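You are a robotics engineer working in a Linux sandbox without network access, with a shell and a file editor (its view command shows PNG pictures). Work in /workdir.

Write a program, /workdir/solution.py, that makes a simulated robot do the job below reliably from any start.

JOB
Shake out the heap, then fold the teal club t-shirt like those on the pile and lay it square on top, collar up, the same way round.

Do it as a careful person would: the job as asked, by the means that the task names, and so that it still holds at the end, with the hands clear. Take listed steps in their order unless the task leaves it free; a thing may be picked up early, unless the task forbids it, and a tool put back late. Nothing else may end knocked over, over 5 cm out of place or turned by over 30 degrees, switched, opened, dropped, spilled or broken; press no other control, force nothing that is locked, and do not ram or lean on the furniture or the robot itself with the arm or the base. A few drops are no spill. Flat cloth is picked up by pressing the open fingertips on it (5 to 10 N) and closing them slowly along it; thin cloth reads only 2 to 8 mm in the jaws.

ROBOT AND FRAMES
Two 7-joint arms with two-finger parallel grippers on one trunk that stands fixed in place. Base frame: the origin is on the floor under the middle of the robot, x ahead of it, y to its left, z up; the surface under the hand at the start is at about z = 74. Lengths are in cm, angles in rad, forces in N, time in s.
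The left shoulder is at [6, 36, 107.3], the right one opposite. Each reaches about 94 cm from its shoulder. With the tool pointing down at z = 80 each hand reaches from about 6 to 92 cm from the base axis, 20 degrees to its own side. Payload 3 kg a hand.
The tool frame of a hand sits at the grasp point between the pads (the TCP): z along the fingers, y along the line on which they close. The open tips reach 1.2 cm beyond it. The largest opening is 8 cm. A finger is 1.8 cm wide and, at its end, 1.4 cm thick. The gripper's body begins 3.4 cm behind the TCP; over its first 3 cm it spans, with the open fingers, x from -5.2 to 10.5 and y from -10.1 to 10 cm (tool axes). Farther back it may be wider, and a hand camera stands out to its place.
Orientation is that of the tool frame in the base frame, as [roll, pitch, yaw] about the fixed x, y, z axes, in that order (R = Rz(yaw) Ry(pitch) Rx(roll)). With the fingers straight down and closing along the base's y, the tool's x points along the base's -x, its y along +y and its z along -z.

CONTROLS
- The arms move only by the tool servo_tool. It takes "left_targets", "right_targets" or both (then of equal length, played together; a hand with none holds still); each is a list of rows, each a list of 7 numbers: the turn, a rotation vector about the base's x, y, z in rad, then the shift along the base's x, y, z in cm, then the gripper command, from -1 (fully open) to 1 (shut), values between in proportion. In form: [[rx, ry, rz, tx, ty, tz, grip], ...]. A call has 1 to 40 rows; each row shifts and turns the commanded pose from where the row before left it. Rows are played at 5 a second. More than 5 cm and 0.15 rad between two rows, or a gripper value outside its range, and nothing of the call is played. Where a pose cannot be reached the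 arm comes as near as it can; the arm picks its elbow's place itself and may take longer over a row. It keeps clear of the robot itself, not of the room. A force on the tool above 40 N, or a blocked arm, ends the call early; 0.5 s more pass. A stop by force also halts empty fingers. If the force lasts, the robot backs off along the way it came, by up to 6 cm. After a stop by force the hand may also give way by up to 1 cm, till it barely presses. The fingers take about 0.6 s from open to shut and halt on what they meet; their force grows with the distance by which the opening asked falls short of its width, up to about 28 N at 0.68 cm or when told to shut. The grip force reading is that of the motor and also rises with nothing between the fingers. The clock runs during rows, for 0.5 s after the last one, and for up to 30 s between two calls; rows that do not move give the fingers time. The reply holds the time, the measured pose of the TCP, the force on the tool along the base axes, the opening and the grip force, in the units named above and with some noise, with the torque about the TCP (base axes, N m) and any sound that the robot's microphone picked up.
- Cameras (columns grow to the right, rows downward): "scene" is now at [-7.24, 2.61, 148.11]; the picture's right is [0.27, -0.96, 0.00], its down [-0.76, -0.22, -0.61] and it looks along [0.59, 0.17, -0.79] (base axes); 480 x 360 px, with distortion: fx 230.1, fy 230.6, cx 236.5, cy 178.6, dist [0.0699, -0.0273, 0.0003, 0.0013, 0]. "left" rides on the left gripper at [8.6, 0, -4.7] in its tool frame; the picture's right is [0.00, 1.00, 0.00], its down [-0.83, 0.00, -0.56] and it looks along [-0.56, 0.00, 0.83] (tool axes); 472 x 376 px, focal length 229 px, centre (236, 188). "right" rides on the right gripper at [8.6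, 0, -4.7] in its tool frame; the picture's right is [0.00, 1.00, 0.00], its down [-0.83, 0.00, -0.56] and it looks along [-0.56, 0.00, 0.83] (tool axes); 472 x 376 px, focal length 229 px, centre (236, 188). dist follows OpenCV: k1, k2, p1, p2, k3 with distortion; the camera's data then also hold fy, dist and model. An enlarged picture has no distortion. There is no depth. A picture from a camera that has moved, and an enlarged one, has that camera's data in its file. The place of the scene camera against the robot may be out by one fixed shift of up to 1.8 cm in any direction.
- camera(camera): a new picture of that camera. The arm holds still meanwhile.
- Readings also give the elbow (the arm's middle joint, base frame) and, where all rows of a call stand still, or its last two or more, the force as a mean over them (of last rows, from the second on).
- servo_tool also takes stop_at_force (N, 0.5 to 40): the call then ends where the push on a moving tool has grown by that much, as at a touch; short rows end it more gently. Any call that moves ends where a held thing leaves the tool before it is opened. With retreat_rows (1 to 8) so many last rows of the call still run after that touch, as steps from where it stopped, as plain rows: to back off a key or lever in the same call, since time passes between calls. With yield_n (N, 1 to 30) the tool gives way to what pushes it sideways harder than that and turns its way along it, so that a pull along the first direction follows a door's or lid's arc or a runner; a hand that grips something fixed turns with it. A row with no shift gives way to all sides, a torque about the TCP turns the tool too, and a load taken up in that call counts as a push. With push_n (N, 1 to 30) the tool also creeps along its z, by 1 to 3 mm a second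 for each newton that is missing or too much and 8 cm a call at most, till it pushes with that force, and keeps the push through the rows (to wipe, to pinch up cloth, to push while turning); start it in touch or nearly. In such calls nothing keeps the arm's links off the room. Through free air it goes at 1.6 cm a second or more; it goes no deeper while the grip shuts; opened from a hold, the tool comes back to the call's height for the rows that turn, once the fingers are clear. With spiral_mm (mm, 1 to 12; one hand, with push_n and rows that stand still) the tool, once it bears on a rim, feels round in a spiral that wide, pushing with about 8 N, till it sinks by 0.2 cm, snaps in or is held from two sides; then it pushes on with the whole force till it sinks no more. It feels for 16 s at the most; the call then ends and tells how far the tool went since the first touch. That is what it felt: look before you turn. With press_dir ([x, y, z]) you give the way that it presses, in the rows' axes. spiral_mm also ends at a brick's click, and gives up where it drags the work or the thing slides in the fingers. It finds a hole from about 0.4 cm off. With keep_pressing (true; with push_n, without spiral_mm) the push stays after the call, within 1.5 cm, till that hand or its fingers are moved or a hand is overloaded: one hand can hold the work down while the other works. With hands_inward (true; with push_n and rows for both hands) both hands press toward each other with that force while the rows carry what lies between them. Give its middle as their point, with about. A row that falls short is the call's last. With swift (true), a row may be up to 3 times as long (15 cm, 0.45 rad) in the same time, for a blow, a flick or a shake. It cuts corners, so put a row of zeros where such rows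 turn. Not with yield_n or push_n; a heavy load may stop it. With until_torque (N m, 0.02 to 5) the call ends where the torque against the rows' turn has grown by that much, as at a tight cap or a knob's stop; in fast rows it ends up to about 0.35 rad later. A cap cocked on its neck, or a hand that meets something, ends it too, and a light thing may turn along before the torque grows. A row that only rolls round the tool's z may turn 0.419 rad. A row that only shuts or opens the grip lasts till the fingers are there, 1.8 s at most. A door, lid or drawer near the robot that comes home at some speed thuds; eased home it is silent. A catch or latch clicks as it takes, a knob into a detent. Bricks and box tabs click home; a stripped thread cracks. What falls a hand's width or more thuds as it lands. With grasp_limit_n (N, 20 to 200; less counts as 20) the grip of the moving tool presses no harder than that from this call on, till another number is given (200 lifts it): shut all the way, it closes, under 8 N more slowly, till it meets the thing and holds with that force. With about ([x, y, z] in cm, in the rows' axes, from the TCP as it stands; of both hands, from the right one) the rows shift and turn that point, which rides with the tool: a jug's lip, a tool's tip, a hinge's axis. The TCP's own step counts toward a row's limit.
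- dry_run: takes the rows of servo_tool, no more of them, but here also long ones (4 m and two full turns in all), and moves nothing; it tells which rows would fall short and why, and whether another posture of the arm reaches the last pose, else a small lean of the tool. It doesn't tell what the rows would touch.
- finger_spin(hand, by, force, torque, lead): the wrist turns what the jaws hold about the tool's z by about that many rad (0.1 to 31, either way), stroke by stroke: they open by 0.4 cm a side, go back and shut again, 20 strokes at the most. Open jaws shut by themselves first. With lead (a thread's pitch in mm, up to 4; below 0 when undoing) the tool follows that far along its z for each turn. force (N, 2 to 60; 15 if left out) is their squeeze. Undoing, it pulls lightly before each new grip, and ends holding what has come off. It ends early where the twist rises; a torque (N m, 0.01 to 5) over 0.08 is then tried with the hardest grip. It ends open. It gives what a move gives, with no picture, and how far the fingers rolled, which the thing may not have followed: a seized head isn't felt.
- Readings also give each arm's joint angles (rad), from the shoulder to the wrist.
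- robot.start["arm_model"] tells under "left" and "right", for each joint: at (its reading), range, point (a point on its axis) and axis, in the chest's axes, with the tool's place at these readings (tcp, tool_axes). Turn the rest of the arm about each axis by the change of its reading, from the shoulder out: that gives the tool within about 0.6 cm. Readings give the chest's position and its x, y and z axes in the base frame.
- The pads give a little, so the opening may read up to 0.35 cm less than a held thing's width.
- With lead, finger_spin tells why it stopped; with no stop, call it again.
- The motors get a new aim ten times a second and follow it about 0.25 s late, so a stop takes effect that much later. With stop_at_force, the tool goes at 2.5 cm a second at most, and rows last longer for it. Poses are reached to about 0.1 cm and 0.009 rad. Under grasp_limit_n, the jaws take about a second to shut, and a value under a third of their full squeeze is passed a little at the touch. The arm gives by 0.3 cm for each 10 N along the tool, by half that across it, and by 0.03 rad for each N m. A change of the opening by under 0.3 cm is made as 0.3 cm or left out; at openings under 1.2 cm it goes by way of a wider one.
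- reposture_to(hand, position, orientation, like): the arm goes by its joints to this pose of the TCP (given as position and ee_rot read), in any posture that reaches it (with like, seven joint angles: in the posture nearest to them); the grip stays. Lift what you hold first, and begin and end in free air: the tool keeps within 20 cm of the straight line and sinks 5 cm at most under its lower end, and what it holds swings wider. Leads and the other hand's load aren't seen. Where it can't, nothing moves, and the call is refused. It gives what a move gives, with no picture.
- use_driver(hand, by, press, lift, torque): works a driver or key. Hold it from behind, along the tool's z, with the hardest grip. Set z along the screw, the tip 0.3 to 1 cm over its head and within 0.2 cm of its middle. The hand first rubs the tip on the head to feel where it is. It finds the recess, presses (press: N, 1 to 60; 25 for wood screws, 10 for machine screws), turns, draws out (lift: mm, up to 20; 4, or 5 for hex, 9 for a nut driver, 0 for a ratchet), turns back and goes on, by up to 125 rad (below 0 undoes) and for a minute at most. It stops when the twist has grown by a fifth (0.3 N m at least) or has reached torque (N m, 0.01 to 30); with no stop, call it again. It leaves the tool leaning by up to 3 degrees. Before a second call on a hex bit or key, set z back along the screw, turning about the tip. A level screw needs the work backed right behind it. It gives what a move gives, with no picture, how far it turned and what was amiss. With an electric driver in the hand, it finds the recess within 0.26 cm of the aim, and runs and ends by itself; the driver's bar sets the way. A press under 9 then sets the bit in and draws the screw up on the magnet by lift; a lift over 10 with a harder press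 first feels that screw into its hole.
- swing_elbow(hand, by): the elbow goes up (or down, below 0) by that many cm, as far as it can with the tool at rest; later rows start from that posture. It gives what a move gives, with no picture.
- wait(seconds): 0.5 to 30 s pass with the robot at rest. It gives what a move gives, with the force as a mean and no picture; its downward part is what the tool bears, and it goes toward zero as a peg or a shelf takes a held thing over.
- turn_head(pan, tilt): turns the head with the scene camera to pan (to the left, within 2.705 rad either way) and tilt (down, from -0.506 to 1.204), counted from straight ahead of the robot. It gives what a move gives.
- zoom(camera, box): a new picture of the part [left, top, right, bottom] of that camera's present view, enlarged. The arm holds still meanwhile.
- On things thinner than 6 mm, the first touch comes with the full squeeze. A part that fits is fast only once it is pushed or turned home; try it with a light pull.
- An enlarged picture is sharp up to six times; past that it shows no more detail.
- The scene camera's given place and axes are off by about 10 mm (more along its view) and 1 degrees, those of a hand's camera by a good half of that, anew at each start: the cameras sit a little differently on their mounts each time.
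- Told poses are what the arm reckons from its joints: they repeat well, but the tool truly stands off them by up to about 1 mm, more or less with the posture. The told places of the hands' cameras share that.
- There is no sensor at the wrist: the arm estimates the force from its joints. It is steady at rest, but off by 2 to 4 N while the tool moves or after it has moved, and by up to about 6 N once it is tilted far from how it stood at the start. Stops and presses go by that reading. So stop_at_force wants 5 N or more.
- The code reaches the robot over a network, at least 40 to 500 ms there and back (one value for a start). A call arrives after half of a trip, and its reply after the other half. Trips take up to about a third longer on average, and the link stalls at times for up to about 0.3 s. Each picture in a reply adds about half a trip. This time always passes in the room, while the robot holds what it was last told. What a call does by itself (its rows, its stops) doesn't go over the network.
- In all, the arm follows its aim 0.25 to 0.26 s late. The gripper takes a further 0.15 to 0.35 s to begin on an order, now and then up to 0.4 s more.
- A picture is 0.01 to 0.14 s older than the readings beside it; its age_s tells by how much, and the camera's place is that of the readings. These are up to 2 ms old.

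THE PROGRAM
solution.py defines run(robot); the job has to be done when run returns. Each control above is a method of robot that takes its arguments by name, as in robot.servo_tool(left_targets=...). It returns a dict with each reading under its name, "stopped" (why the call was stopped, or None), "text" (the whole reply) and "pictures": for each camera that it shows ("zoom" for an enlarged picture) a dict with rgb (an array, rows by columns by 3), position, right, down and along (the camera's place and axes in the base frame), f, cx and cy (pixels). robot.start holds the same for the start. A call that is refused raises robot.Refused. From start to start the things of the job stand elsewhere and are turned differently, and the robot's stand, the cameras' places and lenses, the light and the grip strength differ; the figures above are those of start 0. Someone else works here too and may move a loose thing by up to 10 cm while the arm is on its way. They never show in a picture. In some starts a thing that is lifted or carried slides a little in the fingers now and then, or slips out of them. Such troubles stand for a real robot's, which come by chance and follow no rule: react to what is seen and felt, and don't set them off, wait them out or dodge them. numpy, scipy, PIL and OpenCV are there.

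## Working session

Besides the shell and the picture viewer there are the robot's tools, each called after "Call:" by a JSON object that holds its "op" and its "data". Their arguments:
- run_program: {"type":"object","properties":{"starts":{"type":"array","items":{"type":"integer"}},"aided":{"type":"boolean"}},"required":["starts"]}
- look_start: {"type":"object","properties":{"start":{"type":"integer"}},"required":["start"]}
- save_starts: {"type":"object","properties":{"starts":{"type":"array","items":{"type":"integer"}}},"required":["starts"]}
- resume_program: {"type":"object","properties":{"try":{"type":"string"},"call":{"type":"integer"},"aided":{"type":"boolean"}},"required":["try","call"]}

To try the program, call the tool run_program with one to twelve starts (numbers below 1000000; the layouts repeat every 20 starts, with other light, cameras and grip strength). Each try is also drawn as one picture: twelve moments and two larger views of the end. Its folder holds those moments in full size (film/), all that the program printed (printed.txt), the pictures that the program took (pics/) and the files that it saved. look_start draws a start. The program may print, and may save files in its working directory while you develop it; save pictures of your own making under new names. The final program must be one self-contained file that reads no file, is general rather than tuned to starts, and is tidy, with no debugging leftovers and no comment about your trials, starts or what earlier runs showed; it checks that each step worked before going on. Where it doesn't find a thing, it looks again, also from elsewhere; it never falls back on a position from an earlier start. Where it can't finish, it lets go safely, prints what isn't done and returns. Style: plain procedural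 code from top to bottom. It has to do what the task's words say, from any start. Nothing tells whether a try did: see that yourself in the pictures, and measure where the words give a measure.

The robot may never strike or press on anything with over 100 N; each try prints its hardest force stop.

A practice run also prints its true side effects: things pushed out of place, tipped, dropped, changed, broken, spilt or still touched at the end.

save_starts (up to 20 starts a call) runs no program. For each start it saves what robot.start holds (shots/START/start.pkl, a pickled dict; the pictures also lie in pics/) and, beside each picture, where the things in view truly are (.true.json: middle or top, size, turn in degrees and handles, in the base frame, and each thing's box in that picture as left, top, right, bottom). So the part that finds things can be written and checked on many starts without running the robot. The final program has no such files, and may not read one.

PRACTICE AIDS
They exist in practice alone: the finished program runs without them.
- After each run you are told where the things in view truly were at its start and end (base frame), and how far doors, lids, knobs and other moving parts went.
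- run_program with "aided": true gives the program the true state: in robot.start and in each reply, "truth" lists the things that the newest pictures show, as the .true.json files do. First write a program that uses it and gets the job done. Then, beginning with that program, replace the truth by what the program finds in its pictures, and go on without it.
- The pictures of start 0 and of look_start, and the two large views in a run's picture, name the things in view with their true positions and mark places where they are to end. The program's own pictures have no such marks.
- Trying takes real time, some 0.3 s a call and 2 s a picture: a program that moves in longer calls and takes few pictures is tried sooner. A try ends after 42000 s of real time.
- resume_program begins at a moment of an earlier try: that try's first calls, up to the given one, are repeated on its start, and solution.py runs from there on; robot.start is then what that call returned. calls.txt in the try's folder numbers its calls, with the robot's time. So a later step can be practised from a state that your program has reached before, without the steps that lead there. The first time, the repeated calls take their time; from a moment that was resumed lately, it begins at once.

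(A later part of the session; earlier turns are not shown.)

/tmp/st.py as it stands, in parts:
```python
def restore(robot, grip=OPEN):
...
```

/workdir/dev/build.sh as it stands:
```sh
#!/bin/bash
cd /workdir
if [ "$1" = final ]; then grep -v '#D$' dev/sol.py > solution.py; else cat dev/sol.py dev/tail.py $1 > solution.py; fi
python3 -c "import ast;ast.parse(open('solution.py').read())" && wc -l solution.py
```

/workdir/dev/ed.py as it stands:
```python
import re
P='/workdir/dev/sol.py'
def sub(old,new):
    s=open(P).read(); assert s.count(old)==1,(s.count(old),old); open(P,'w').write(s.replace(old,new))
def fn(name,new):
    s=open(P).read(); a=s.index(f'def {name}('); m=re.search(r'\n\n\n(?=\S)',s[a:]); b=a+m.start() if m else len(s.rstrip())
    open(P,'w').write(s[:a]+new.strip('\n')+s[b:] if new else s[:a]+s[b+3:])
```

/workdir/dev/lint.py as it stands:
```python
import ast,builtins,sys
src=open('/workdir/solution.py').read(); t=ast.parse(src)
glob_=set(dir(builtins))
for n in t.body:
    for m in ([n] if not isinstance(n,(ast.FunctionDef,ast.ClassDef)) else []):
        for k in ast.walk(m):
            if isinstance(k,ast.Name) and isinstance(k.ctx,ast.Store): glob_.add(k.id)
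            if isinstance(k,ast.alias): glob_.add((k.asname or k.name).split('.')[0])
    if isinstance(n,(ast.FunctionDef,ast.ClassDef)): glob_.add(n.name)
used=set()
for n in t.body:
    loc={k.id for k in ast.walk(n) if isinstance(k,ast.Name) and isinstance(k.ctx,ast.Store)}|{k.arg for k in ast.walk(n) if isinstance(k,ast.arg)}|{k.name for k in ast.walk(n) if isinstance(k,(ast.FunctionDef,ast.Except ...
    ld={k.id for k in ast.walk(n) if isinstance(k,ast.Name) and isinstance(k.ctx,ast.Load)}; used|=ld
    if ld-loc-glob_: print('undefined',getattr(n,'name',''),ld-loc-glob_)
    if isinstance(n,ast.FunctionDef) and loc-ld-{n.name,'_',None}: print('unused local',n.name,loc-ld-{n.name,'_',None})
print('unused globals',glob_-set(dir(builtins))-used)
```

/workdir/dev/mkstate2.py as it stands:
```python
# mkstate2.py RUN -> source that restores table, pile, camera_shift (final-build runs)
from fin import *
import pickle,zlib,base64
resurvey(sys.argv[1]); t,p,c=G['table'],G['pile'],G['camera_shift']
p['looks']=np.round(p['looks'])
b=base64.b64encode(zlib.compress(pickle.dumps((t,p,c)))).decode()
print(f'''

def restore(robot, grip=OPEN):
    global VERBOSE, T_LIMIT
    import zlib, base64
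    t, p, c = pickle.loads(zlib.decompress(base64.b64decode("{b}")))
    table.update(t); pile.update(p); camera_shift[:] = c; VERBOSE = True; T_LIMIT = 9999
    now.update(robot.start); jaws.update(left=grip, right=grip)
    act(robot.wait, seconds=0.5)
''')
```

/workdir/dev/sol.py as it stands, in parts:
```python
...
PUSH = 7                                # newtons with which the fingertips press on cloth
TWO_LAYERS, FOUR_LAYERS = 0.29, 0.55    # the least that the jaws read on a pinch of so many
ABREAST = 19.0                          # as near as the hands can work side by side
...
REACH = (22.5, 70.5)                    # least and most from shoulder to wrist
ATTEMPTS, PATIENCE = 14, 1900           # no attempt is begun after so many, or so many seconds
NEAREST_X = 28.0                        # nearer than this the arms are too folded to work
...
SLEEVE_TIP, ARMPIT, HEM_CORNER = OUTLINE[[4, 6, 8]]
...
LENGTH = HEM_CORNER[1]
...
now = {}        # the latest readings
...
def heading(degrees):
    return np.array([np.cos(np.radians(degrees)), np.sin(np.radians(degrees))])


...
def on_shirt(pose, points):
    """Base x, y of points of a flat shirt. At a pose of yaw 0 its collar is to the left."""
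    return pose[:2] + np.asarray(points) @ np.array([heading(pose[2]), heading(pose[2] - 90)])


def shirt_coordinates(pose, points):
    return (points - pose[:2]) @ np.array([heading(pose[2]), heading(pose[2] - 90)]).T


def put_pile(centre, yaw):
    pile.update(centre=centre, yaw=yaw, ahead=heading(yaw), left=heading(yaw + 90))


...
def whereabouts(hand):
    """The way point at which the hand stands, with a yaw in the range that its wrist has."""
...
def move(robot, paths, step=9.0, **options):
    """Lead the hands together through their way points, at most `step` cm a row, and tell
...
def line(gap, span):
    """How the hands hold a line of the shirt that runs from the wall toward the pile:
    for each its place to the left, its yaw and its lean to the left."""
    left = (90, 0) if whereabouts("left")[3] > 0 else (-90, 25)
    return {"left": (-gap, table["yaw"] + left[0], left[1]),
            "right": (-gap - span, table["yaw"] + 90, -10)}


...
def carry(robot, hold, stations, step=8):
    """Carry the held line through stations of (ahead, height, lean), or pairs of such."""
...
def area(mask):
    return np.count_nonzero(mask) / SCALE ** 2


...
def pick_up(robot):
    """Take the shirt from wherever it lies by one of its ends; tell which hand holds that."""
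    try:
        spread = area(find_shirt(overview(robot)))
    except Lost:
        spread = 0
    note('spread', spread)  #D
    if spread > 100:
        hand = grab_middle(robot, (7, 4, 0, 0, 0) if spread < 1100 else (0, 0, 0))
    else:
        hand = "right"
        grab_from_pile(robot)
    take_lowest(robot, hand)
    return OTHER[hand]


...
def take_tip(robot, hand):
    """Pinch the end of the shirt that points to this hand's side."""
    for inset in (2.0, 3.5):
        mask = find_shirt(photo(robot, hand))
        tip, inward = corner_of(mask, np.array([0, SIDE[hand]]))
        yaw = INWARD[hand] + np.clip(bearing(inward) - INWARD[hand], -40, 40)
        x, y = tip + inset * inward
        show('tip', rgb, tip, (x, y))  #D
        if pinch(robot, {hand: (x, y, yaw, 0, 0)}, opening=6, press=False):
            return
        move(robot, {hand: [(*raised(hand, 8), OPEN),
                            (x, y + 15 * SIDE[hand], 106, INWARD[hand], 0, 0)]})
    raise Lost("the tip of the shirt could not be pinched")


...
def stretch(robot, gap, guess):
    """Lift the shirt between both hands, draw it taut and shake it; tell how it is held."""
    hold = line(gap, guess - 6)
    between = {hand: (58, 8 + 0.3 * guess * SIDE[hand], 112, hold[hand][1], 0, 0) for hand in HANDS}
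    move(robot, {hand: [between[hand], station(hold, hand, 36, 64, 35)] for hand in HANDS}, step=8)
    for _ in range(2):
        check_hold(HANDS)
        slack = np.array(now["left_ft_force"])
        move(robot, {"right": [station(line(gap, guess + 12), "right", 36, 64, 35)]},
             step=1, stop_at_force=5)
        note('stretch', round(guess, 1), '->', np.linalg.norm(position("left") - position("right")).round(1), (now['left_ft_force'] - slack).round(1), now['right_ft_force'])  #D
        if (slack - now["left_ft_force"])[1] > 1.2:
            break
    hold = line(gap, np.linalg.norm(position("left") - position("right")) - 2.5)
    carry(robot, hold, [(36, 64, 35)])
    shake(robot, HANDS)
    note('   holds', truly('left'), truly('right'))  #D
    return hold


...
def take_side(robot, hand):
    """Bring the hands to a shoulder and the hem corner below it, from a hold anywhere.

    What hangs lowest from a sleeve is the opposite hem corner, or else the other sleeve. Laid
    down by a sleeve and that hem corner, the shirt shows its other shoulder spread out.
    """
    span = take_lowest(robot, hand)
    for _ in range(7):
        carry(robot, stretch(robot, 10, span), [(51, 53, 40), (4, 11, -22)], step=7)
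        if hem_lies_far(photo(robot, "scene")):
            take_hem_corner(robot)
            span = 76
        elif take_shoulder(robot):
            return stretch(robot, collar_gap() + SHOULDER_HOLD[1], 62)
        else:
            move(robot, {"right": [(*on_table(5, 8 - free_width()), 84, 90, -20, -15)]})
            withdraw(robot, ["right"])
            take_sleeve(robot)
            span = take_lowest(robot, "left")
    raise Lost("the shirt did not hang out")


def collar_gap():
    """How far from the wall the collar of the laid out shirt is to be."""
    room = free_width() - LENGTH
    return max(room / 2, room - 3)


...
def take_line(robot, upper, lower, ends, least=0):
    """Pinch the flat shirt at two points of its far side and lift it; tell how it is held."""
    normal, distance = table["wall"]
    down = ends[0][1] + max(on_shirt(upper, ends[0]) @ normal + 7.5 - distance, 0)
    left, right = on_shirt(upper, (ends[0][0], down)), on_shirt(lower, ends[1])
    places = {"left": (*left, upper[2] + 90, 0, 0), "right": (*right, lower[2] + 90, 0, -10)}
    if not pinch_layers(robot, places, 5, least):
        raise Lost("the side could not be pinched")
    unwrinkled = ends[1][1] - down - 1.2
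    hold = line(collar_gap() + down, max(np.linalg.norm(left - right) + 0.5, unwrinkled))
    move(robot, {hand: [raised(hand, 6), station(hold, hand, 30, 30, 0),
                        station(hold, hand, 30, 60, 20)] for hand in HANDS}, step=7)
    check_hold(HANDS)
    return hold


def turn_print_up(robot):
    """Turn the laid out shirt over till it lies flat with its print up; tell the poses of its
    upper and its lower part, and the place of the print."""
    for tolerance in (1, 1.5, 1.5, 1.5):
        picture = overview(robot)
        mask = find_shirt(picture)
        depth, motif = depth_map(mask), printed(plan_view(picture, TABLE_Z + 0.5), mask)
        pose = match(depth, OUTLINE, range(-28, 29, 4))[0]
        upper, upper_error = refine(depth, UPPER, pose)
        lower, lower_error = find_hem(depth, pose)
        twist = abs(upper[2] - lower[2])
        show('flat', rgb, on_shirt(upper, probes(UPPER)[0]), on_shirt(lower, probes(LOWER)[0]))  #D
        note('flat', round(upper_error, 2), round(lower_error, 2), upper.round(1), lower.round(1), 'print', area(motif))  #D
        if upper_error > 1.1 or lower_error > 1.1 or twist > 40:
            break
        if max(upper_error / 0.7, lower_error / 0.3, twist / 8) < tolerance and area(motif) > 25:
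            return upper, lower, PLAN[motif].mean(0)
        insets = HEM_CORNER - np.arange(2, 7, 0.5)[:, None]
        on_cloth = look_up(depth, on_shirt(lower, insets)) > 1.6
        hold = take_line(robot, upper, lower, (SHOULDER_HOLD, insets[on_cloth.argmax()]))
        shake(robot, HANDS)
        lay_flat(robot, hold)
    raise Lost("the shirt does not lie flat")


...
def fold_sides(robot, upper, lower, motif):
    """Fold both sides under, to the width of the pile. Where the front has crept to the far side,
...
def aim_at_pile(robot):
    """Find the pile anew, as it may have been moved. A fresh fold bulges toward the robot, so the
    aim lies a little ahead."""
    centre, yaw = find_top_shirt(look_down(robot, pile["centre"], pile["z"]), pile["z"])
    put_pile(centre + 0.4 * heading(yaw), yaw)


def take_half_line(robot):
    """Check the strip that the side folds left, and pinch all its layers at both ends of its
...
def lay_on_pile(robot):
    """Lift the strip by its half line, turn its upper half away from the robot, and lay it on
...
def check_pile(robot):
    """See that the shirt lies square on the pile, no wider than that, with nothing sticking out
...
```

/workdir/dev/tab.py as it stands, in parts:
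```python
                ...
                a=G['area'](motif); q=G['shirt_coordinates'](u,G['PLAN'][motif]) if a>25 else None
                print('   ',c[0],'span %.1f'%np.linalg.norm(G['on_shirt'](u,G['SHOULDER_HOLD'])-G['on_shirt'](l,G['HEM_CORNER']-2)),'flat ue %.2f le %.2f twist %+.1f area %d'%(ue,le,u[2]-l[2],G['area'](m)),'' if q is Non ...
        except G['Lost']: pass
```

```bash
cd /workdir && python3 dev/story.py runs/028_start* runs/026_start* | cut -c1-260
```

```text
== runs/028_start19
   hangR 40 h1:19 ke_tip:0.4 hangL 77 s1:3 ke_tip:0.49 span76.8 <s1:3 h1:3> far25/15 diag[46] 1.07/17.7
   82s corner:0.33 hangL 77 h0:4 ke_tip:0.43 span77.6 <h0:4 s0:1> far28/20 diag[74] 1.21/39.2
   138s corner:0.36 hangL 77 s1:3 ke_tip:0.76 span72.6 <s1:2 h1:3> far44/21 diag[101] 0.55/12.1
   192s oulder:0.33 span62.0 <s0:17 h1:4> FLAT[113] 0.45 0.34 p0 layers:0.36,0.36 FLAT[123] 0.33 0.18 p108 layers:0.33,0.36 strip layers:0.73,0.73 PLACED DONE DONE
== runs/028_start21
   hangR 38 h0:29 ke_tip:0.45 hangL 68 s0:2 ke_tip:0.53 span79.1 <s0:2 h0:1> far43/25 diag[46] 0.23/7.5
   87s oulder:0.38 span63.9 <s1:16 h0:1> FLAT[58] 0.5 0.13 p102 layers:0.42,0.42 FLAT[69] 0.27 0.1 p0 layers:0.42,0.38 FLAT[79] 0.42 0.08 p104 layers:0.35,0.42 strip layers:0.8,0.73 PLACED DONE DONE
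== runs/028_start22
   hangR 40 h1:25 ke_tip:0.43 hangL 77 s1:2 ke_tip:0.72 span80.9 <s1:2 h1:2> far38/30 diag[46] 0.21/11.4
   92s oulder:0.4 span59.1 <s0:18 h1:2> FLAT[58] 0.47 0.13 p0 layers:0.4,0.42 FLAT[69] 0.25 0.12 p106 layers:0.42,0.4 strip STOP[91] in row 7 (left hand): the held thing left the tool; the comma layers:0.77,0.72 PLACED DONE DONE
== runs/028_start24
   hangR 40 h1:20 ke_tip:0.7 hangL 67 nk:2 ke_tip:0.46 span66.2 <nk:3 h1:5> far23/47 diag[46] 0.94/34.0
   81s corner:0.0 corner:0.0 [66]LOST the sleeve could not be pinched t 112.0
   middle:0.54 hangR 54 h1:24 ke_tip:0.38 hangL 77 s1:2 ke_tip:0.32 span84.4 <s1:2 h1:2> far36/28 diag[106] 0.46/10.5
   200s oulder:0.32 span62.9 <s0:17 h1:3> FLAT[119] 0.38 0.12 p0 layers:0.41,0.35 FLAT[129] 0.34 0.14 p112 layers:0.38,0.35 strip layers:0.76,0.7 PLACED DONE DONE
== runs/028_start28
   hangR 38 h1:18 ke_tip:0.48 hangL 75 s1:1 ke_tip:0.48 span76.5 span79.4 <s1:1 h1:3> far40/29 diag[47] 0.23/9.6
   92s oulder:0.34 span59.0 <s0:16 h1:3> FLAT[59] 0.57 0.08 p0 layers:0.33,0.23 FLAT[70] 0.43 0.07 p116 layers:0.32,0.44 strip layers:0.77,0.69 PLACED DONE DONE
== runs/028_start30
   hangR 41 h1:20 ke_tip:0.53 hangL 71 nk:2 ke_tip:0.43 span70.5 span73.8 <nk:6 h0:5> far28/48 diag[47] 1.07/29.1
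   106s corner:0.0 corner:0.0 [67]LOST the sleeve could not be pinched t 149.7
   middle:0.67 hangR 40 h1:22 ke_tip:0.6 hangL 72 nk:5 ke_tip:0.29 span78.8 <nk:6 h0:2> far30/27 diag[107] 1.2/28.4
   250s corner:0.38 hangL 77 s0:3 ke_tip:0.36 span75.7 <s0:3 h0:2> far33/21 diag[135] 1.13/9.3
   316s corner:0.36 hangL 77 s1:3 ke_tip:0.24 span71.8 span77.5 <s1:3 h1:3> far43/26 diag[163] 0.21/6.5
   382s oulder:0.34 span61.8 <s0:16 h1:4> FLAT[175] 0.29 0.24 p0 layers:0.34,0.36 FLAT[185] 0.21 0.13 p108 layers:0.36,0.43 strip layers:0.77,0.77 PLACED DONE DONE
== runs/028_start32
   hangR 38 h1:23 ke_tip:0.38 hangL 74 s1:2 ke_tip:0.38 span85.0 <s1:2 h1:1> far49/28 diag[46] 0.41/6.2
   114s oulder:0.34 span63.5 <s0:16 h1:1> FLAT[58] 0.49 0.18 p0 layers:0.38,0.34 FLAT[69] 0.61 0.12 p101 layers:0.32,0.35 strip layers:0.66,0.7 PLACED [100]LOST the shirt does not lie square on the pile t 289.6
   m_pile:0.35 hangR 66 nk:12 ke_tip:0.22 hangL 77 h1:5 ke_tip:0.51 span80.8 <h1:4 s1:2> STOP[138] in row 13 (left hand): the held thing left the tool; the comm [138]LOST the shirt slipped from a hand t 394.7
   hangR 41 h0:34 ke_tip:0.5 hangL 71 s1:2 ke_tip:0.42 span82.5 <s1:2 h1:1> far48/20 diag[187] 0.2/5.3
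   529s oulder:0.38 span62.6 <s0:16 h1:1> FLAT[199] 0.54 0.11 p0 layers:0.38,0.35 FLAT[210] 0.67 0.08 p102 layers:0.34,0.34 strip layers:0.67,0.74 PLACED [241]LOST the shirt does not lie square on the pile t 704.4
   STOP[252] in row 6 (right hand): the held thing left the tool; the comm m_pile:0.66
== runs/028_start33
   hangR 40 h1:18 ke_tip:0.62 hangL 65 nk:2 ke_tip:0.44 span69.7 <nk:2 h1:10> far41/16 diag[46] 0.97/22.6
   88s corner:0.23 hangL 70 h0:15 ke_tip:0.33 span75.8 <h0:15 nk:14> far24/36 diag[74] 1.5/38.8
   150s corner:0.34 hangL 75 s1:2 ke_tip:0.33 span81.0 <s1:3 h1:1> far45/23 diag[102] 0.39/4.8
   218s oulder:0.35 span65.3 <s0:16 h1:1> FLAT[114] 0.46 0.06 p0 layers:0.35,0.35 FLAT[124] 0.47 0.14 p117 layers:0.42,0.34 strip layers:0.57,0.55 PLACED DONE DONE
== runs/028_start34
   hangR 38 h1:24 ke_tip:0.41 hangL 77 s1:1 ke_tip:0.26 span81.2 <s1:1 h1:2> far44/25 diag[46] 0.24/6.5
   87s oulder:0.36 span63.0 <s0:16 h1:2> FLAT[58] 0.54 0.28 p0 layers:0.36,0.36 FLAT[69] 0.42 0.09 p105 layers:0.32,0.34 strip layers:0.77,0.71 PLACED DONE DONE
== runs/028_start35
   hangR 38 h0:28 ke_tip:0.47 hangL 67 s0:2 ke_tip:0.47 span78.4 <s0:2 h0:2> far45/24 diag[46] 0.36/9.1
   90s oulder:0.39 span61.0 <s1:16 h0:2> FLAT[58] 0.63 3.0 p111 [58]LOST the shirt does not lie flat t 124.9
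   middle:0.55 hangR 41 nk:25 ke_tip:0.44 hangL 71 h0:2 ke_tip:0.49 span81.6 <h0:2 s0:2> far47/27 diag[99] 1.53/26.2
   218s corner:0.36 hangL 72 s1:3 ke_tip:0.57 span75.2 <s1:3 h1:1> far50/25 diag[126] 0.21/4.7
   276s oulder:0.34 span64.5 <s0:18 h1:1> FLAT[138] 0.4 0.06 p0 layers:0.36,0.39 FLAT[149] 0.27 0.12 p116 layers:0.39,0.34 strip layers:0.73,0.73 PLACED [180]LOST the shirt sticks out from the pile t 422.3
   m_pile:0.34 hangR 70 nk:19 ke_tip:0.44 hangL 63 h1:13 ke_tip:0.42 span72.3 <h1:17 s1:14> far33/28 diag[222] 1.3/6.4
   513s corner:0.26 hangL 72 h1:21 ke_tip:0.39 span72.1 <h1:22 nk:2> far44/12 diag[249] 0.8/18.4
   570s corner:0.26 hangL 69 h0:18 ke_tip:0.99 span69.2 <h0:16 s0:3> far38/17 diag[276] 1.28/8.1
   624s corner:0.29 hangL 70 h1:12
== runs/028_start37
   hangR 38 h1:18 ke_tip:0.38 hangL 71 s1:2 ke_tip:0.47 span79.5 <s1:2 h1:1> far48/26 diag[46] 0.28/5.7
   94s oulder:0.32 span62.4 <s0:18 h1:1> FLAT[58] 0.49 0.09 p0 layers:0.4,0.7 FLAT[69] 0.42 0.11 p99 layers:0.76,0.7 STOP[74] in row 5 (left hand): the held thing left the tool; the comma [74]SHORT {'l': ([57.0, 48.0, 98.0], [58.0, 47.0, 134.0]), 'r': ([58.0, 
   [74]LOST the shirt slipped from a hand t 176.2
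   hangR 61 h1:29 ke_tip:0.43 hangL 75 nk:13 ke_tip:0.27 span78.0 <nk:15 h1:6> far29/36 diag[123] 1.36/9.9
   285s corner:0.0 corner:0.0 [143]LOST the sleeve could not be pinched t 321.5
   middle:0.79 hangR 49 h1:3 ke_tip:0.7 hangL 68 nk:1 ke_tip:0.43 span75.2 <nk:1 h1:3> far24/24 diag[183] 1.39/10.2
   406s corner:0.4 hangL 76 s0:3 ke_tip:0.56 span75.8 <s0:3 h0:1> far43/29 diag[211] 0.38/8.5
   460s oulder:0.36 span59.1 span59.5 <s1:17 h0:1> FLAT[224] 0.58 0.22 p101 layers:0.32,0.36 FLAT[235] 0.59 0.11 p0 layers:0.43,0.81 FLAT[245] 0.76 0.13 p105 layers:0.36,0.41 strip [262]LOST the sides are not folded evenly t 595.1
   middle:0.52 hangR 50 h1:22 ke_tip:0.67 hangL 66 nk:6 ke_tip:0.41 span75.4 <nk:9 h0:2> far38/15
== runs/028_start38
   hangR 38 h1:18 ke_tip:0.47 hangL 77 s1:1 ke_tip:0.62 span72.5 span73.8 <s1:1 h1:9> far28/40 diag[47] 0.77/28.7
   89s corner:0.0 corner:0.0 [67]LOST the sleeve could not be pinched t 122.3
   middle:0.82 hangR 38 nk:10 ke_tip:0.47 hangL 75 s1:1 ke_tip:0.35 span81.4 <s1:1 h1:2> far28/18 diag[120] 1.08/14.8
   243s corner:0.55 hangL 77 h0:3 ke_tip:0.82 span74.1 <h0:3 s0:1> far29/19 diag[148] 1.45/24.7
   300s corner:0.74 hangL 71 s1:1 ke_tip:0.55 span74.3 <s1:1 h1:1> far43/22 diag[175] 0.41/6.9
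   363s oulder:0.35 span62.0 <s0:16 h1:1> FLAT[187] 0.42 0.09 p0 layers:0.39,0.43 FLAT[197] 0.35 0.07 p116 layers:0.43,0.35 strip layers:0.7,0.78 PLACED [229]LOST the shirt sticks out from the pile t 509.6
   m_pile:0.31 hangR 75 nk:21 ke_tip:0.47 hangL 66 h0:15 ke_tip:0.82 span74.6 <h0:18 nk:11> far26/31 diag[271] 1.48/37.7
   605s corner:0.35 hangL 72 s1:2 ke_tip:0.35 span75.9
== runs/026_start17
   hangR 38 h1:20 ke_tip:0.48 hangL 66 s1:2 ke_tip:0.3 span77.4 span77.4 <s1:2 h1:2> far44/24 diag[47] 0.24/5.0
   94s oulder:0.37 span64.1 <s0:15 h1:2> FLAT[59] 0.43 0.13 p0 layers:0.37,0.41 FLAT[69] 0.47 0.13 p110 layers:0.41,0.37 strip STOP[91] in row 7 (left hand): the held thing left the tool; the comma layers:0.74,0.67 PLACED DONE
== runs/026_start20
   hangR 38 h1:21 ke_tip:0.4 hangL 74 s1:2 ke_tip:0.04 ke_tip:0.24 span84.1 <s1:2 h1:4> far46/27 diag[50] 0.3/5.9
   112s oulder:0.34 span62.7 <s0:15 h1:4> FLAT[63] 0.61 0.23 p0 layers:0.36,0.32 FLAT[73] 0.64 0.09 p104 layers:0.32,0.36 strip STOP[95] in row 7 (left hand): the held thing left the tool; the comma layers:0.62,0.62 PLACED DONE
== runs/026_start23
   hangR 38 h1:20 ke_tip:0.54 hangL 66 s0:1 ke_tip:0.0 ke_tip:0.68 span68.5 span70.7 <s0:2 h0:8> far41/24 diag[51] 0.24/14.6
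   106s oulder:0.34 span56.4 <s1:16 h0:8> FLAT[63] 0.71 3.0 p98 [63]LOST the shirt does not lie flat t 141.6
   middle:0.36 hangL 53 nk:19 ke_tip:0.1 hangR 77 nk:86 ke_tip:0.61 span89.0 span89.0 <nk:6 nk:87> far47/15 diag[105] 1.7/53.8
   239s pinch out of reach left [66.6 56.4 51.7  0.   0. ] pinch out of reach left [66.6 56.4 51.8  0.   0. ] [115]LOST the sleeve could not be pinched t 254.3
   hangL 67 s0:9 ke_tip:0.31 hangR 74 h0:2 ke_tip:0.46 span76.0 span79.0 <s0:10 h0:2> far35/21 diag[154] 1.1/9.7
   338s corner:0.34 hangL 77 s1:3 ke_tip:0.48 span73.0 span74.0 <s1:3 h1:3> far45/24 diag[182] 0.32/7.2
   397s oulder:0.36 span61.8 <s0:16 h1:3> FLAT[194] 0.41 0.6 p0 layers:0.34,0.37 FLAT[205] 0.34 0.14 p101 layers:0.32,0.34 strip layers:0.73,0.59 PLACED DONE
== runs/026_start25
   hangR 38 h1:25 ke_tip:0.48 hangL 77 s1:2 ke_tip:0.71 span74.1 <s1:2 h1:12> far31/36 diag[46] 0.78/23.5
   87s corner:0.37 hangL 77 s0:4 ke_tip:0.41 span76.2 <s0:4 h0:3> far40/26 diag[74] 0.2/7.8
   140s oulder:0.37 span62.2 <s1:18 h0:2> FLAT[86] 0.6 0.09 p117 layers:0.34,0.34 FLAT[97] 0.23 0.21 p0 layers:0.37,0.48 FLAT[107] 0.3 0.11 p120 layers:0.34,0.41 strip STOP[129] in row 7 (right hand): the held thing left the tool; the comm layers:0.71,0.75 PLA
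   m_pile:0.85 hangR 63 s0:3 ke_tip:0.68 hangL 76 h1:3 ke_tip:0.44 span74.5 <h1:5 s1:1> far46/21 diag[181] 1.5/26.1
   400s corner:0.34 hangL 71 s0:4 ke_tip:0.44 span76.2 <s0:3 h0:3> far42/25 diag[208] 0.24/7.5
   458s oulder:0.37 span62.4 <s1:17 h0:3> FLAT[220] 0.54 0.06 p118 layers:0.34,0.37 FLAT[231] 0.29 0.2 p0 layers:0.37,0.37 FLAT[241] 0.29 0.07 p118 layers:0.41,0.34 strip layers:0.82,0.78 PLACED DONE
== runs/026_start26
   hangR 38 h1:18 ke_tip:0.51 hangL 71 s1:1 ke_tip:0.41 span79.9 <s1:1 h1:2> far46/27 diag[46] 0.25/7.1
   119s oulder:0.35 span62.8 <s0:16 h1:2> FLAT[58] 0.36 0.2 p0 layers:0.69,0.39 FLAT[68] 0.28 0.14 p105 layers:0.35,0.39 strip layers:0.71,0.69 PLACED DONE
== runs/026_start27
   hangR 42 h0:30 ke_tip:0.44 hangL 77 s1:2 ke_tip:0.32 span80.7 span83.1 <s1:3 h1:0> far44/28 diag[47] 0.31/7.5
   125s oulder:0.32 span61.3 <s0:16 h1:0> FLAT[59] 0.48 0.12 p0 layers:0.37,0.41 FLAT[70] 0.28 0.12 p95 layers:0.33,0.36 strip layers:0.85,0.64 PLACED DONE
== runs/026_start31
   hangR 38 h1:23 ke_tip:0.38 hangL 77 s1:1 ke_tip:0.38 span80.4 <s1:2 h1:3> far45/27 diag[46] 0.28/7.4
   83s oulder:0.32 span59.3 <s0:15 h1:3> FLAT[59] 0.44 0.15 p0 layers:0.38,0.38 FLAT[69] 0.3 0.11 p104 layers:0.32,0.38 strip layers:0.7,0.7 PLACED [100]LOST the shirt sticks out from the pile t 228.1
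   m_pile:0.26 hangR 77 nk:18 ke_tip:0.42 hangL 72 h0:10 ke_tip:0.8 span73.5 <h0:14 s0:8> far25/32 diag[142] 1.31/34.2
   310s corner:0.32 hangL 77 s1:3 ke_tip:0.38 span73.9 span78.1 <s1:3 h1:3> far40/28 diag[171] 0.49/9.5
   367s oulder:0.35 span60.5 <s0:16 h1:3> FLAT[183] 0.48 0.44 p0 layers:0.38,0.38 FLAT[193] 0.31 0.1 p114 layers:0.38,0.32 strip layers:0.67,0.74 PLACED DONE
== runs/026_start33
   hangR 40 h1:19 ke_tip:0.69 hangL 68 s0:2 ke_tip:0.36 span79.9 <s0:2 h0:1> far42/20 diag[46] 0.28/4.5
   91s oulder:0.36 span65.3 <s1:16 h0:1> FLAT[58] 0.49 0.07 p117 layers:0.36,0.36 FLAT[69] 0.21 0.14 p0 layers:0.35,0.35 FLAT[79] 0.29 0.08 p117 layers:0.73,0.39 strip layers:0.74,0.7 PLACED DONE
== runs/026_start36
   hangR 39 h1:28 ke_tip:0.5 hangL 77 s0:1 ke_tip:0.46 span83.0 <s0:2 h0:2> far36/30 diag[46] 0.3/12.2
   100s oulder:0.38 span60.2 <s1:16 h0:2> FLAT[58] 0.57 0.68 p102 layers:0.38,0.34 FLAT[68] 0.24 0.18 p0 layers:0.36,0.38 FLAT[79] 0.27 0.08 p113 layers:0.34,0.38 strip layers:0.69,0.76 PLACED DONE
== runs/026_start38
   hangR 38 h1:17 ke_tip:0.47 hangL 77 s1:1 ke_tip:0.7 span77.2 span80.3 <s1:1 h1:1> far43/27 diag[47] 0.19/8.8
   90s oulder:0.39 span59.7 <s0:17 h1:1> FLAT[59] 0.36 0.14 p0 layers:0.43,0.51 FLAT[70] 0.24 0.19 p113 layers:0.39,0.39 strip layers:0.78,0.62 PLACED DONE
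== runs/026_start39
   hangR 38 h1:16 ke_tip:0.52 hangL 76 s0:3 ke_tip:0.34 span81.3 <s0:3 h0:3> far45/21 diag[46] 0.19/4.6
   108s oulder:0.36 span62.8 <s1:17 h0:3> FLAT[58] 0.4 0.28 p114 layers:0.39,0.39 strip layers:0.78,0.75 PLACED DONE
== runs/026_start9
   hangR 40 h1:19 ke_tip:0.49 hangL 77 s1:2 ke_tip:0.37 span74.9 <s1:2 h1:3> far37/29 diag[46] 0.54/13.3
   84s oulder:0.32 span57.8 span58.6 <s0:17 h1:3> FLAT[59] 0.59 0.11 p0 layers:0.39,0.47 FLAT[69] 0.24 0.14 p114 layers:0.33,0.36 strip layers:0.78,0.75 PLACED DONE
```

```bash
cd /workdir && grep -h '# spread' runs/02[1-9]*/log.txt | awk '{printf "%d ", $3}'; echo; for f in runs/02[1-9]*/log.txt; do grep -m1 '# spread' $f; done | awk '{print int($3)}' | sort -n | tr '\n' ' '; echo
cd dev && python3 - <<'E'
from ed import *
sub("TWO_LAYERS, FOUR_LAYERS = 0.29, 0.55 ","TWO_LAYERS, FOUR_LAYERS = 0.29, 0.45 ")
sub("ATTEMPTS, PATIENCE = 14, 1900 ","ATTEMPTS, PATIENCE = 16, 2300 ")
sub("for inset in (2.0, 3.5):","for inset in (2.5, 4):")
sub('''        if (slack - now["left_ft_force"])[1] > 1.2:''','''        if (slack - now["left_ft_force"] + now["right_ft_force"])[1] > 3.2:''')
sub('''        carry(robot, stretch(robot, 10, span), [(51, 53, 40), (4, 11, -22)], step=7)
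''','''        carry(robot, stretch(robot, 10, span), [(51, 53, 40), (4, 11, -22)], step=7)
        # Ease the pull, or the cloth springs back when one hand lets go.
        move(robot, {"right": [whereabouts("right") + [0, 3, 0, 0, 0, 0]]})
''')
sub('''    unwrinkled = ends[1][1] - down - 1.2
    hold = line(collar_gap() + down, max(np.linalg.norm(left - right) + 0.5, unwrinkled))
''','''    apart, unwrinkled = np.linalg.norm(left - right), ends[1][1] - down - 1.2
    hold = line(collar_gap() + down, np.clip(unwrinkled, apart + 0.5, apart + 3.5))
''')
sub('''        if max(upper_error / 0.7, lower_error / 0.3, twist / 8) < tolerance and area(motif) > 25:
''','''        tucked = LENGTH - shirt_coordinates(upper, on_shirt(lower, HEM_CORNER))[1]
        flaws = upper_error / 0.7, lower_error / 0.3, twist / 16, tucked / 5
        if max(flaws) < tolerance and area(motif) > 25:
''')
sub("put_pile(centre + 0.4 * heading(yaw), yaw)","put_pile(centre + 0.2 * heading(yaw), yaw)")
E
cd .. && sed -i "s/'flat ue %.2f/'tuck %.1f'%(69.5-G['shirt_coordinates'](u,G['on_shirt'](l,G['HEM_CORNER']))[1]),'flat ue %.2f/" dev/tab.py && python3 dev/tab.py runs/030_start* runs/028_start* runs/026_start* > /tmp/tab.txt; awk '/^runs/{d=$1} /span.*print/{print $5, d, $0}' /tmp/tab.txt | sort -nr | head -24 | cut -c1-150
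```

```text
385 1222 373 430 0 410 363 377 1867 1868 1869 432 402 2455 423 352 1747 362 418 456 1560 1560 1562 1561 1561 1558 1561 403 422 386 1986 702 426 0 435 429 428 0 356 380 417 411 456 427 385 412 350 1321 455 384 1562 412 0 844 0 357 408 375 2456 0 398 1074 1302 1787 417 1088 0 
350 352 356 357 362 363 373 375 377 380 384 385 385 386 398 402 403 408 410 411 412 412 417 417 418 422 423 426 427 428 429 430 435 455 456 456 
16.7 runs/030_start49     802 span 42.0 tuck 16.7 flat ue 0.64 le 1.07 twist +11.6 area 2680 print 98 mean 0.1 far 7.3
11.0 runs/028_start35     127 span 48.0 tuck 11.0 flat ue 0.21 le 0.66 twist -2.2 area 2300 print 111 mean -0.0 far 7.6
9.7 runs/030_start49     245 span 49.2 tuck 9.7 flat ue 0.64 le 0.26 twist +0.2 area 2432 print 109 mean 3.9 far 11.6
6.4 runs/028_start37     246 span 52.7 tuck 6.4 flat ue 0.76 le 0.12 twist -5.1 area 2612 print 105 mean 7.5 far 15.1
4.8 runs/028_start35     64 span 55.5 tuck 4.8 flat ue 0.62 le 0.14 twist +33.2 area 2456 print 111 mean -0.5 far 7.1
4.8 runs/028_start35     59 span 55.5 tuck 4.8 flat ue 0.63 le 0.14 twist +33.3 area 2456 print 111 mean -0.6 far 7.0
4.7 runs/028_start35     65 span 55.6 tuck 4.7 flat ue 0.63 le 0.13 twist +33.4 area 2458 print 112 mean -0.5 far 7.0
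4.1 runs/030_start44     336 span 55.1 tuck 4.1 flat ue 0.63 le 0.64 twist +20.9 area 2640 print 117 mean -0.1 far 7.3
3.8 runs/030_start50     90 span 55.1 tuck 3.8 flat ue 0.40 le 0.36 twist +19.1 area 2483 print 101 mean 2.3 far 9.6
3.6 runs/030_start50     658 span 55.6 tuck 3.6 flat ue 0.49 le 0.08 twist -5.2 area 2525 print 90 mean 5.2 far 12.1
3.6 runs/030_start45     228 span 55.5 tuck 3.6 flat ue 0.55 le 0.55 twist +20.1 area 2626 print 101 mean 0.5 far 8.0
3.5 runs/028_start37     225 span 55.2 tuck 3.5 flat ue 0.58 le 0.22 twist +14.6 area 2393 print 100 mean 4.7 far 12.1
3.3 runs/030_start50     111 span 55.5 tuck 3.3 flat ue 0.64 le 0.10 twist +5.3 area 2485 print 104 mean 6.1 far 13.5
3.1 runs/030_start50     299 span 55.8 tuck 3.1 flat ue 0.49 le 0.09 twist +2.4 area 2626 print 86 mean 4.4 far 11.0
2.8 runs/030_start49     899 span 56.1 tuck 2.8 flat ue 0.45 le 0.27 twist +0.7 area 2985 print 110 mean 2.2 far 10.0
2.8 runs/026_start36     59 span 56.1 tuck 2.8 flat ue 0.57 le 0.68 twist +15.0 area 2609 print 101 mean 0.8 far 8.1
2.5 runs/030_start50     551 span 56.3 tuck 2.5 flat ue 0.64 le 0.08 twist +3.8 area 2730 print 97 mean 3.6 far 10.7
2.1 runs/030_start44     357 span 56.7 tuck 2.1 flat ue 0.54 le 0.10 twist +2.8 area 2812 print 122 mean 3.5 far 11.6
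2.1 runs/030_start43     62 span 56.9 tuck 2.1 flat ue 0.88 le 0.20 twist +18.2 area 2595 print 103 mean 1.3 far 8.8
2.0 runs/030_start41     128 span 56.9 tuck 2.0 flat ue 0.43 le 0.44 twist +7.6 area 2599 print 81 mean 0.1 far 6.4
1.9 runs/030_start50     432 span 56.9 tuck 1.9 flat ue 0.55 le 0.09 twist +5.3 area 2750 print 103 mean 2.8 far 10.1
1.9 runs/028_start37     70 span 56.9 tuck 1.9 flat ue 0.42 le 0.11 twist +3.0 area 2743 print 98 mean 1.9 far 9.0
1.5 runs/030_start50     411 span 57.3 tuck 1.5 flat ue 0.51 le 0.09 twist +11.7 area 2669 print 105 mean 0.6 far 8.0
1.4 runs/030_start45     406 span 57.3 tuck 1.4 flat ue 0.51 le 0.08 twist +4.7 area 2872 print 101 mean 2.9 far 10.2
```

```bash
cd /workdir/dev && python3 - <<'E'
from ed import *
sub("tucked / 5","tucked / 4")
sub('now["right_ft_force"])[1] > 3.2','now["right_ft_force"])[1] > 2.5')
sub("if spread < 1100 else","if spread < 650 else")
E
cd .. && sed -n 57,60p runs/028_start21/calls.txt; python3 dev/mkstate2.py runs/028_start21 > /tmp/st.py; cat > /tmp/x.py <<'E'

def job(robot):
    restore(robot)
    fold_sides(robot, *turn_print_up(robot))
    aim_at_pile(robot)
    take_half_line(robot)
    lay_on_pile(robot)
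    check_pile(robot)
E
cat /tmp/st.py /tmp/x.py > /tmp/extra.py; dev/build.sh /tmp/extra.py
```

```text
57 114.6 s servo_tool
58 117.2 s reposture_to
59 117.2 s camera
60 120.4 s servo_tool
1247 solution.py
```

Call:
{"op": "resume_program", "data": {"try": "028_start21", "call": 58}}

```text
start 21: the program ran to its end; ended at 208 s after 35 calls; force stops 0; side effects: none; picture: runs/033_start21/film.png
truly, at the start (base frame, cm): teal club t-shirt middle [42.7, 11.7, 78.4], its own corners (two of the hem, then the upper outer ends) [[33.3, 10.8, 74.3], [43.7, 13.6, 74.2], [34.8, -0.9, 75.2], [35.7, 17.6, 74.1]], the middle of its top edge [53.6, 8.7, 74.4], 12% lying open; folded club t-shirt middle [44.1, -32.3, 76.9], turned -89.0 degrees; yellow cloth middle [72.3, -36.6, 76.6], its own corners [[70.1, -36.7, 74.1], [75.8, -46.8, 75.6], [78.6, -28.3, 76.0], [73.9, -22.8, 74.2]], 21% lying open; folded club t-shirt middle [44.9, -32.7, 74.9], turned -90.0 degrees
truly, at the end (base frame, cm): teal club t-shirt middle [42.1, -31.7, 79.6], its own corners (two of the hem, then the upper outer ends) [[55.2, -26.5, 78.1], [56.5, -36.5, 78.1], [49.9, -25.6, 81.8], [47.7, -32.1, 79.2]], the middle of its top edge [59.9, -31.6, 78.1], 27% lying open; folded club t-shirt middle [44.1, -32.3, 76.9], turned -89.0 degrees; folded club t-shirt middle [44.9, -32.7, 74.9], turned -90.0 degrees
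flat 0.5 0.11 [44.  53.2  1.7] [ 53.5  57.6 -13.8] print 102.5
creep 0.0
pinch pinch_layers {'l': ([58.0, 47.7, 75.5], 0.38), 'r': ([50.2, -10.8, 75.7], 0.28)} [(75.46, 8.4), (75.73, 8.9)] 3.2 
pinch pinch_layers {'l': ([57.9, 47.7, 75.5], 0.38), 'r': ([50.0, -10.8, 75.6], 0.45)} [(75.49, 7.7), (75.73, 9.0)] 8.2 
top shirt 0.99 [-0.  -0.2] -1
strip len 70.5 near [6.4 5.8 5.5 4.9 4.4 4.1 3.8] excess [-0.6 -1.5 -1.9 -1.7 -1.5 -0.9 -0.4] off 0.6
pinch pinch_layers {'l': ([36.3, 19.3, 75.8], 0.8), 'r': ([55.9, 18.5, 75.7], 0.8)} [(75.75, 5.9), (75.73, 5.7)] 9.2 
top shirt 0.92 [0.2 0. ] 1
PLACED print [0.2 0. ] 1 far 0.0 near 0.7 left [-0.2  0.2  0.2 -0.1 -0.4] right [-0.4 -1.1 -1.  -1.1 -0.8] bulge 0.3 wide -0.8 t 207.4
collar [-0.25   0.125  9.   ] 0.047
calls 35 sim 207.4 real 888
```

View /workdir/runs/033_start21/film.png

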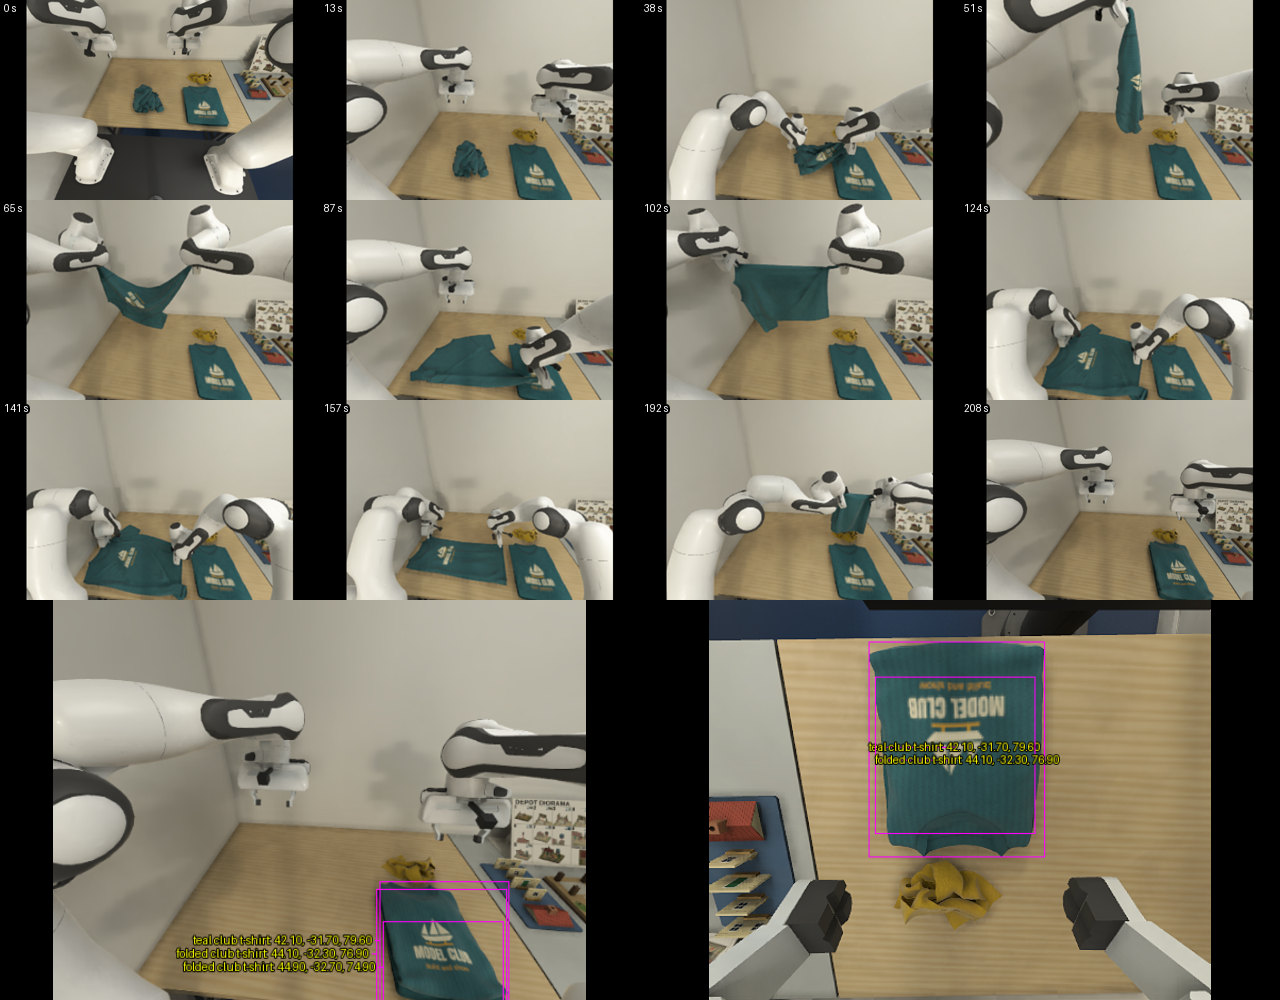

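```bash
cd /workdir && sed -i 's/^T_LIMIT, T_MAX, VERBOSE = .*/T_LIMIT, T_MAX, VERBOSE = 800, 950, False/' dev/tail.py && dev/build.sh && python3 dev/lint.py | tail -3
```

```text
1229 solution.py
undefined turn_print_up {'rgb'}
unused local hook {'a'}
unused globals {'rel', 'hook'}
```

```bash
cd /workdir/dev && python3 - <<'E'
from ed import *
sub("put_pile(centre + 0.2 * heading(yaw), yaw)","put_pile(centre + 0.4 * heading(yaw), yaw)")
E
cd .. && dev/build.sh
```

```text
1229 solution.py
```

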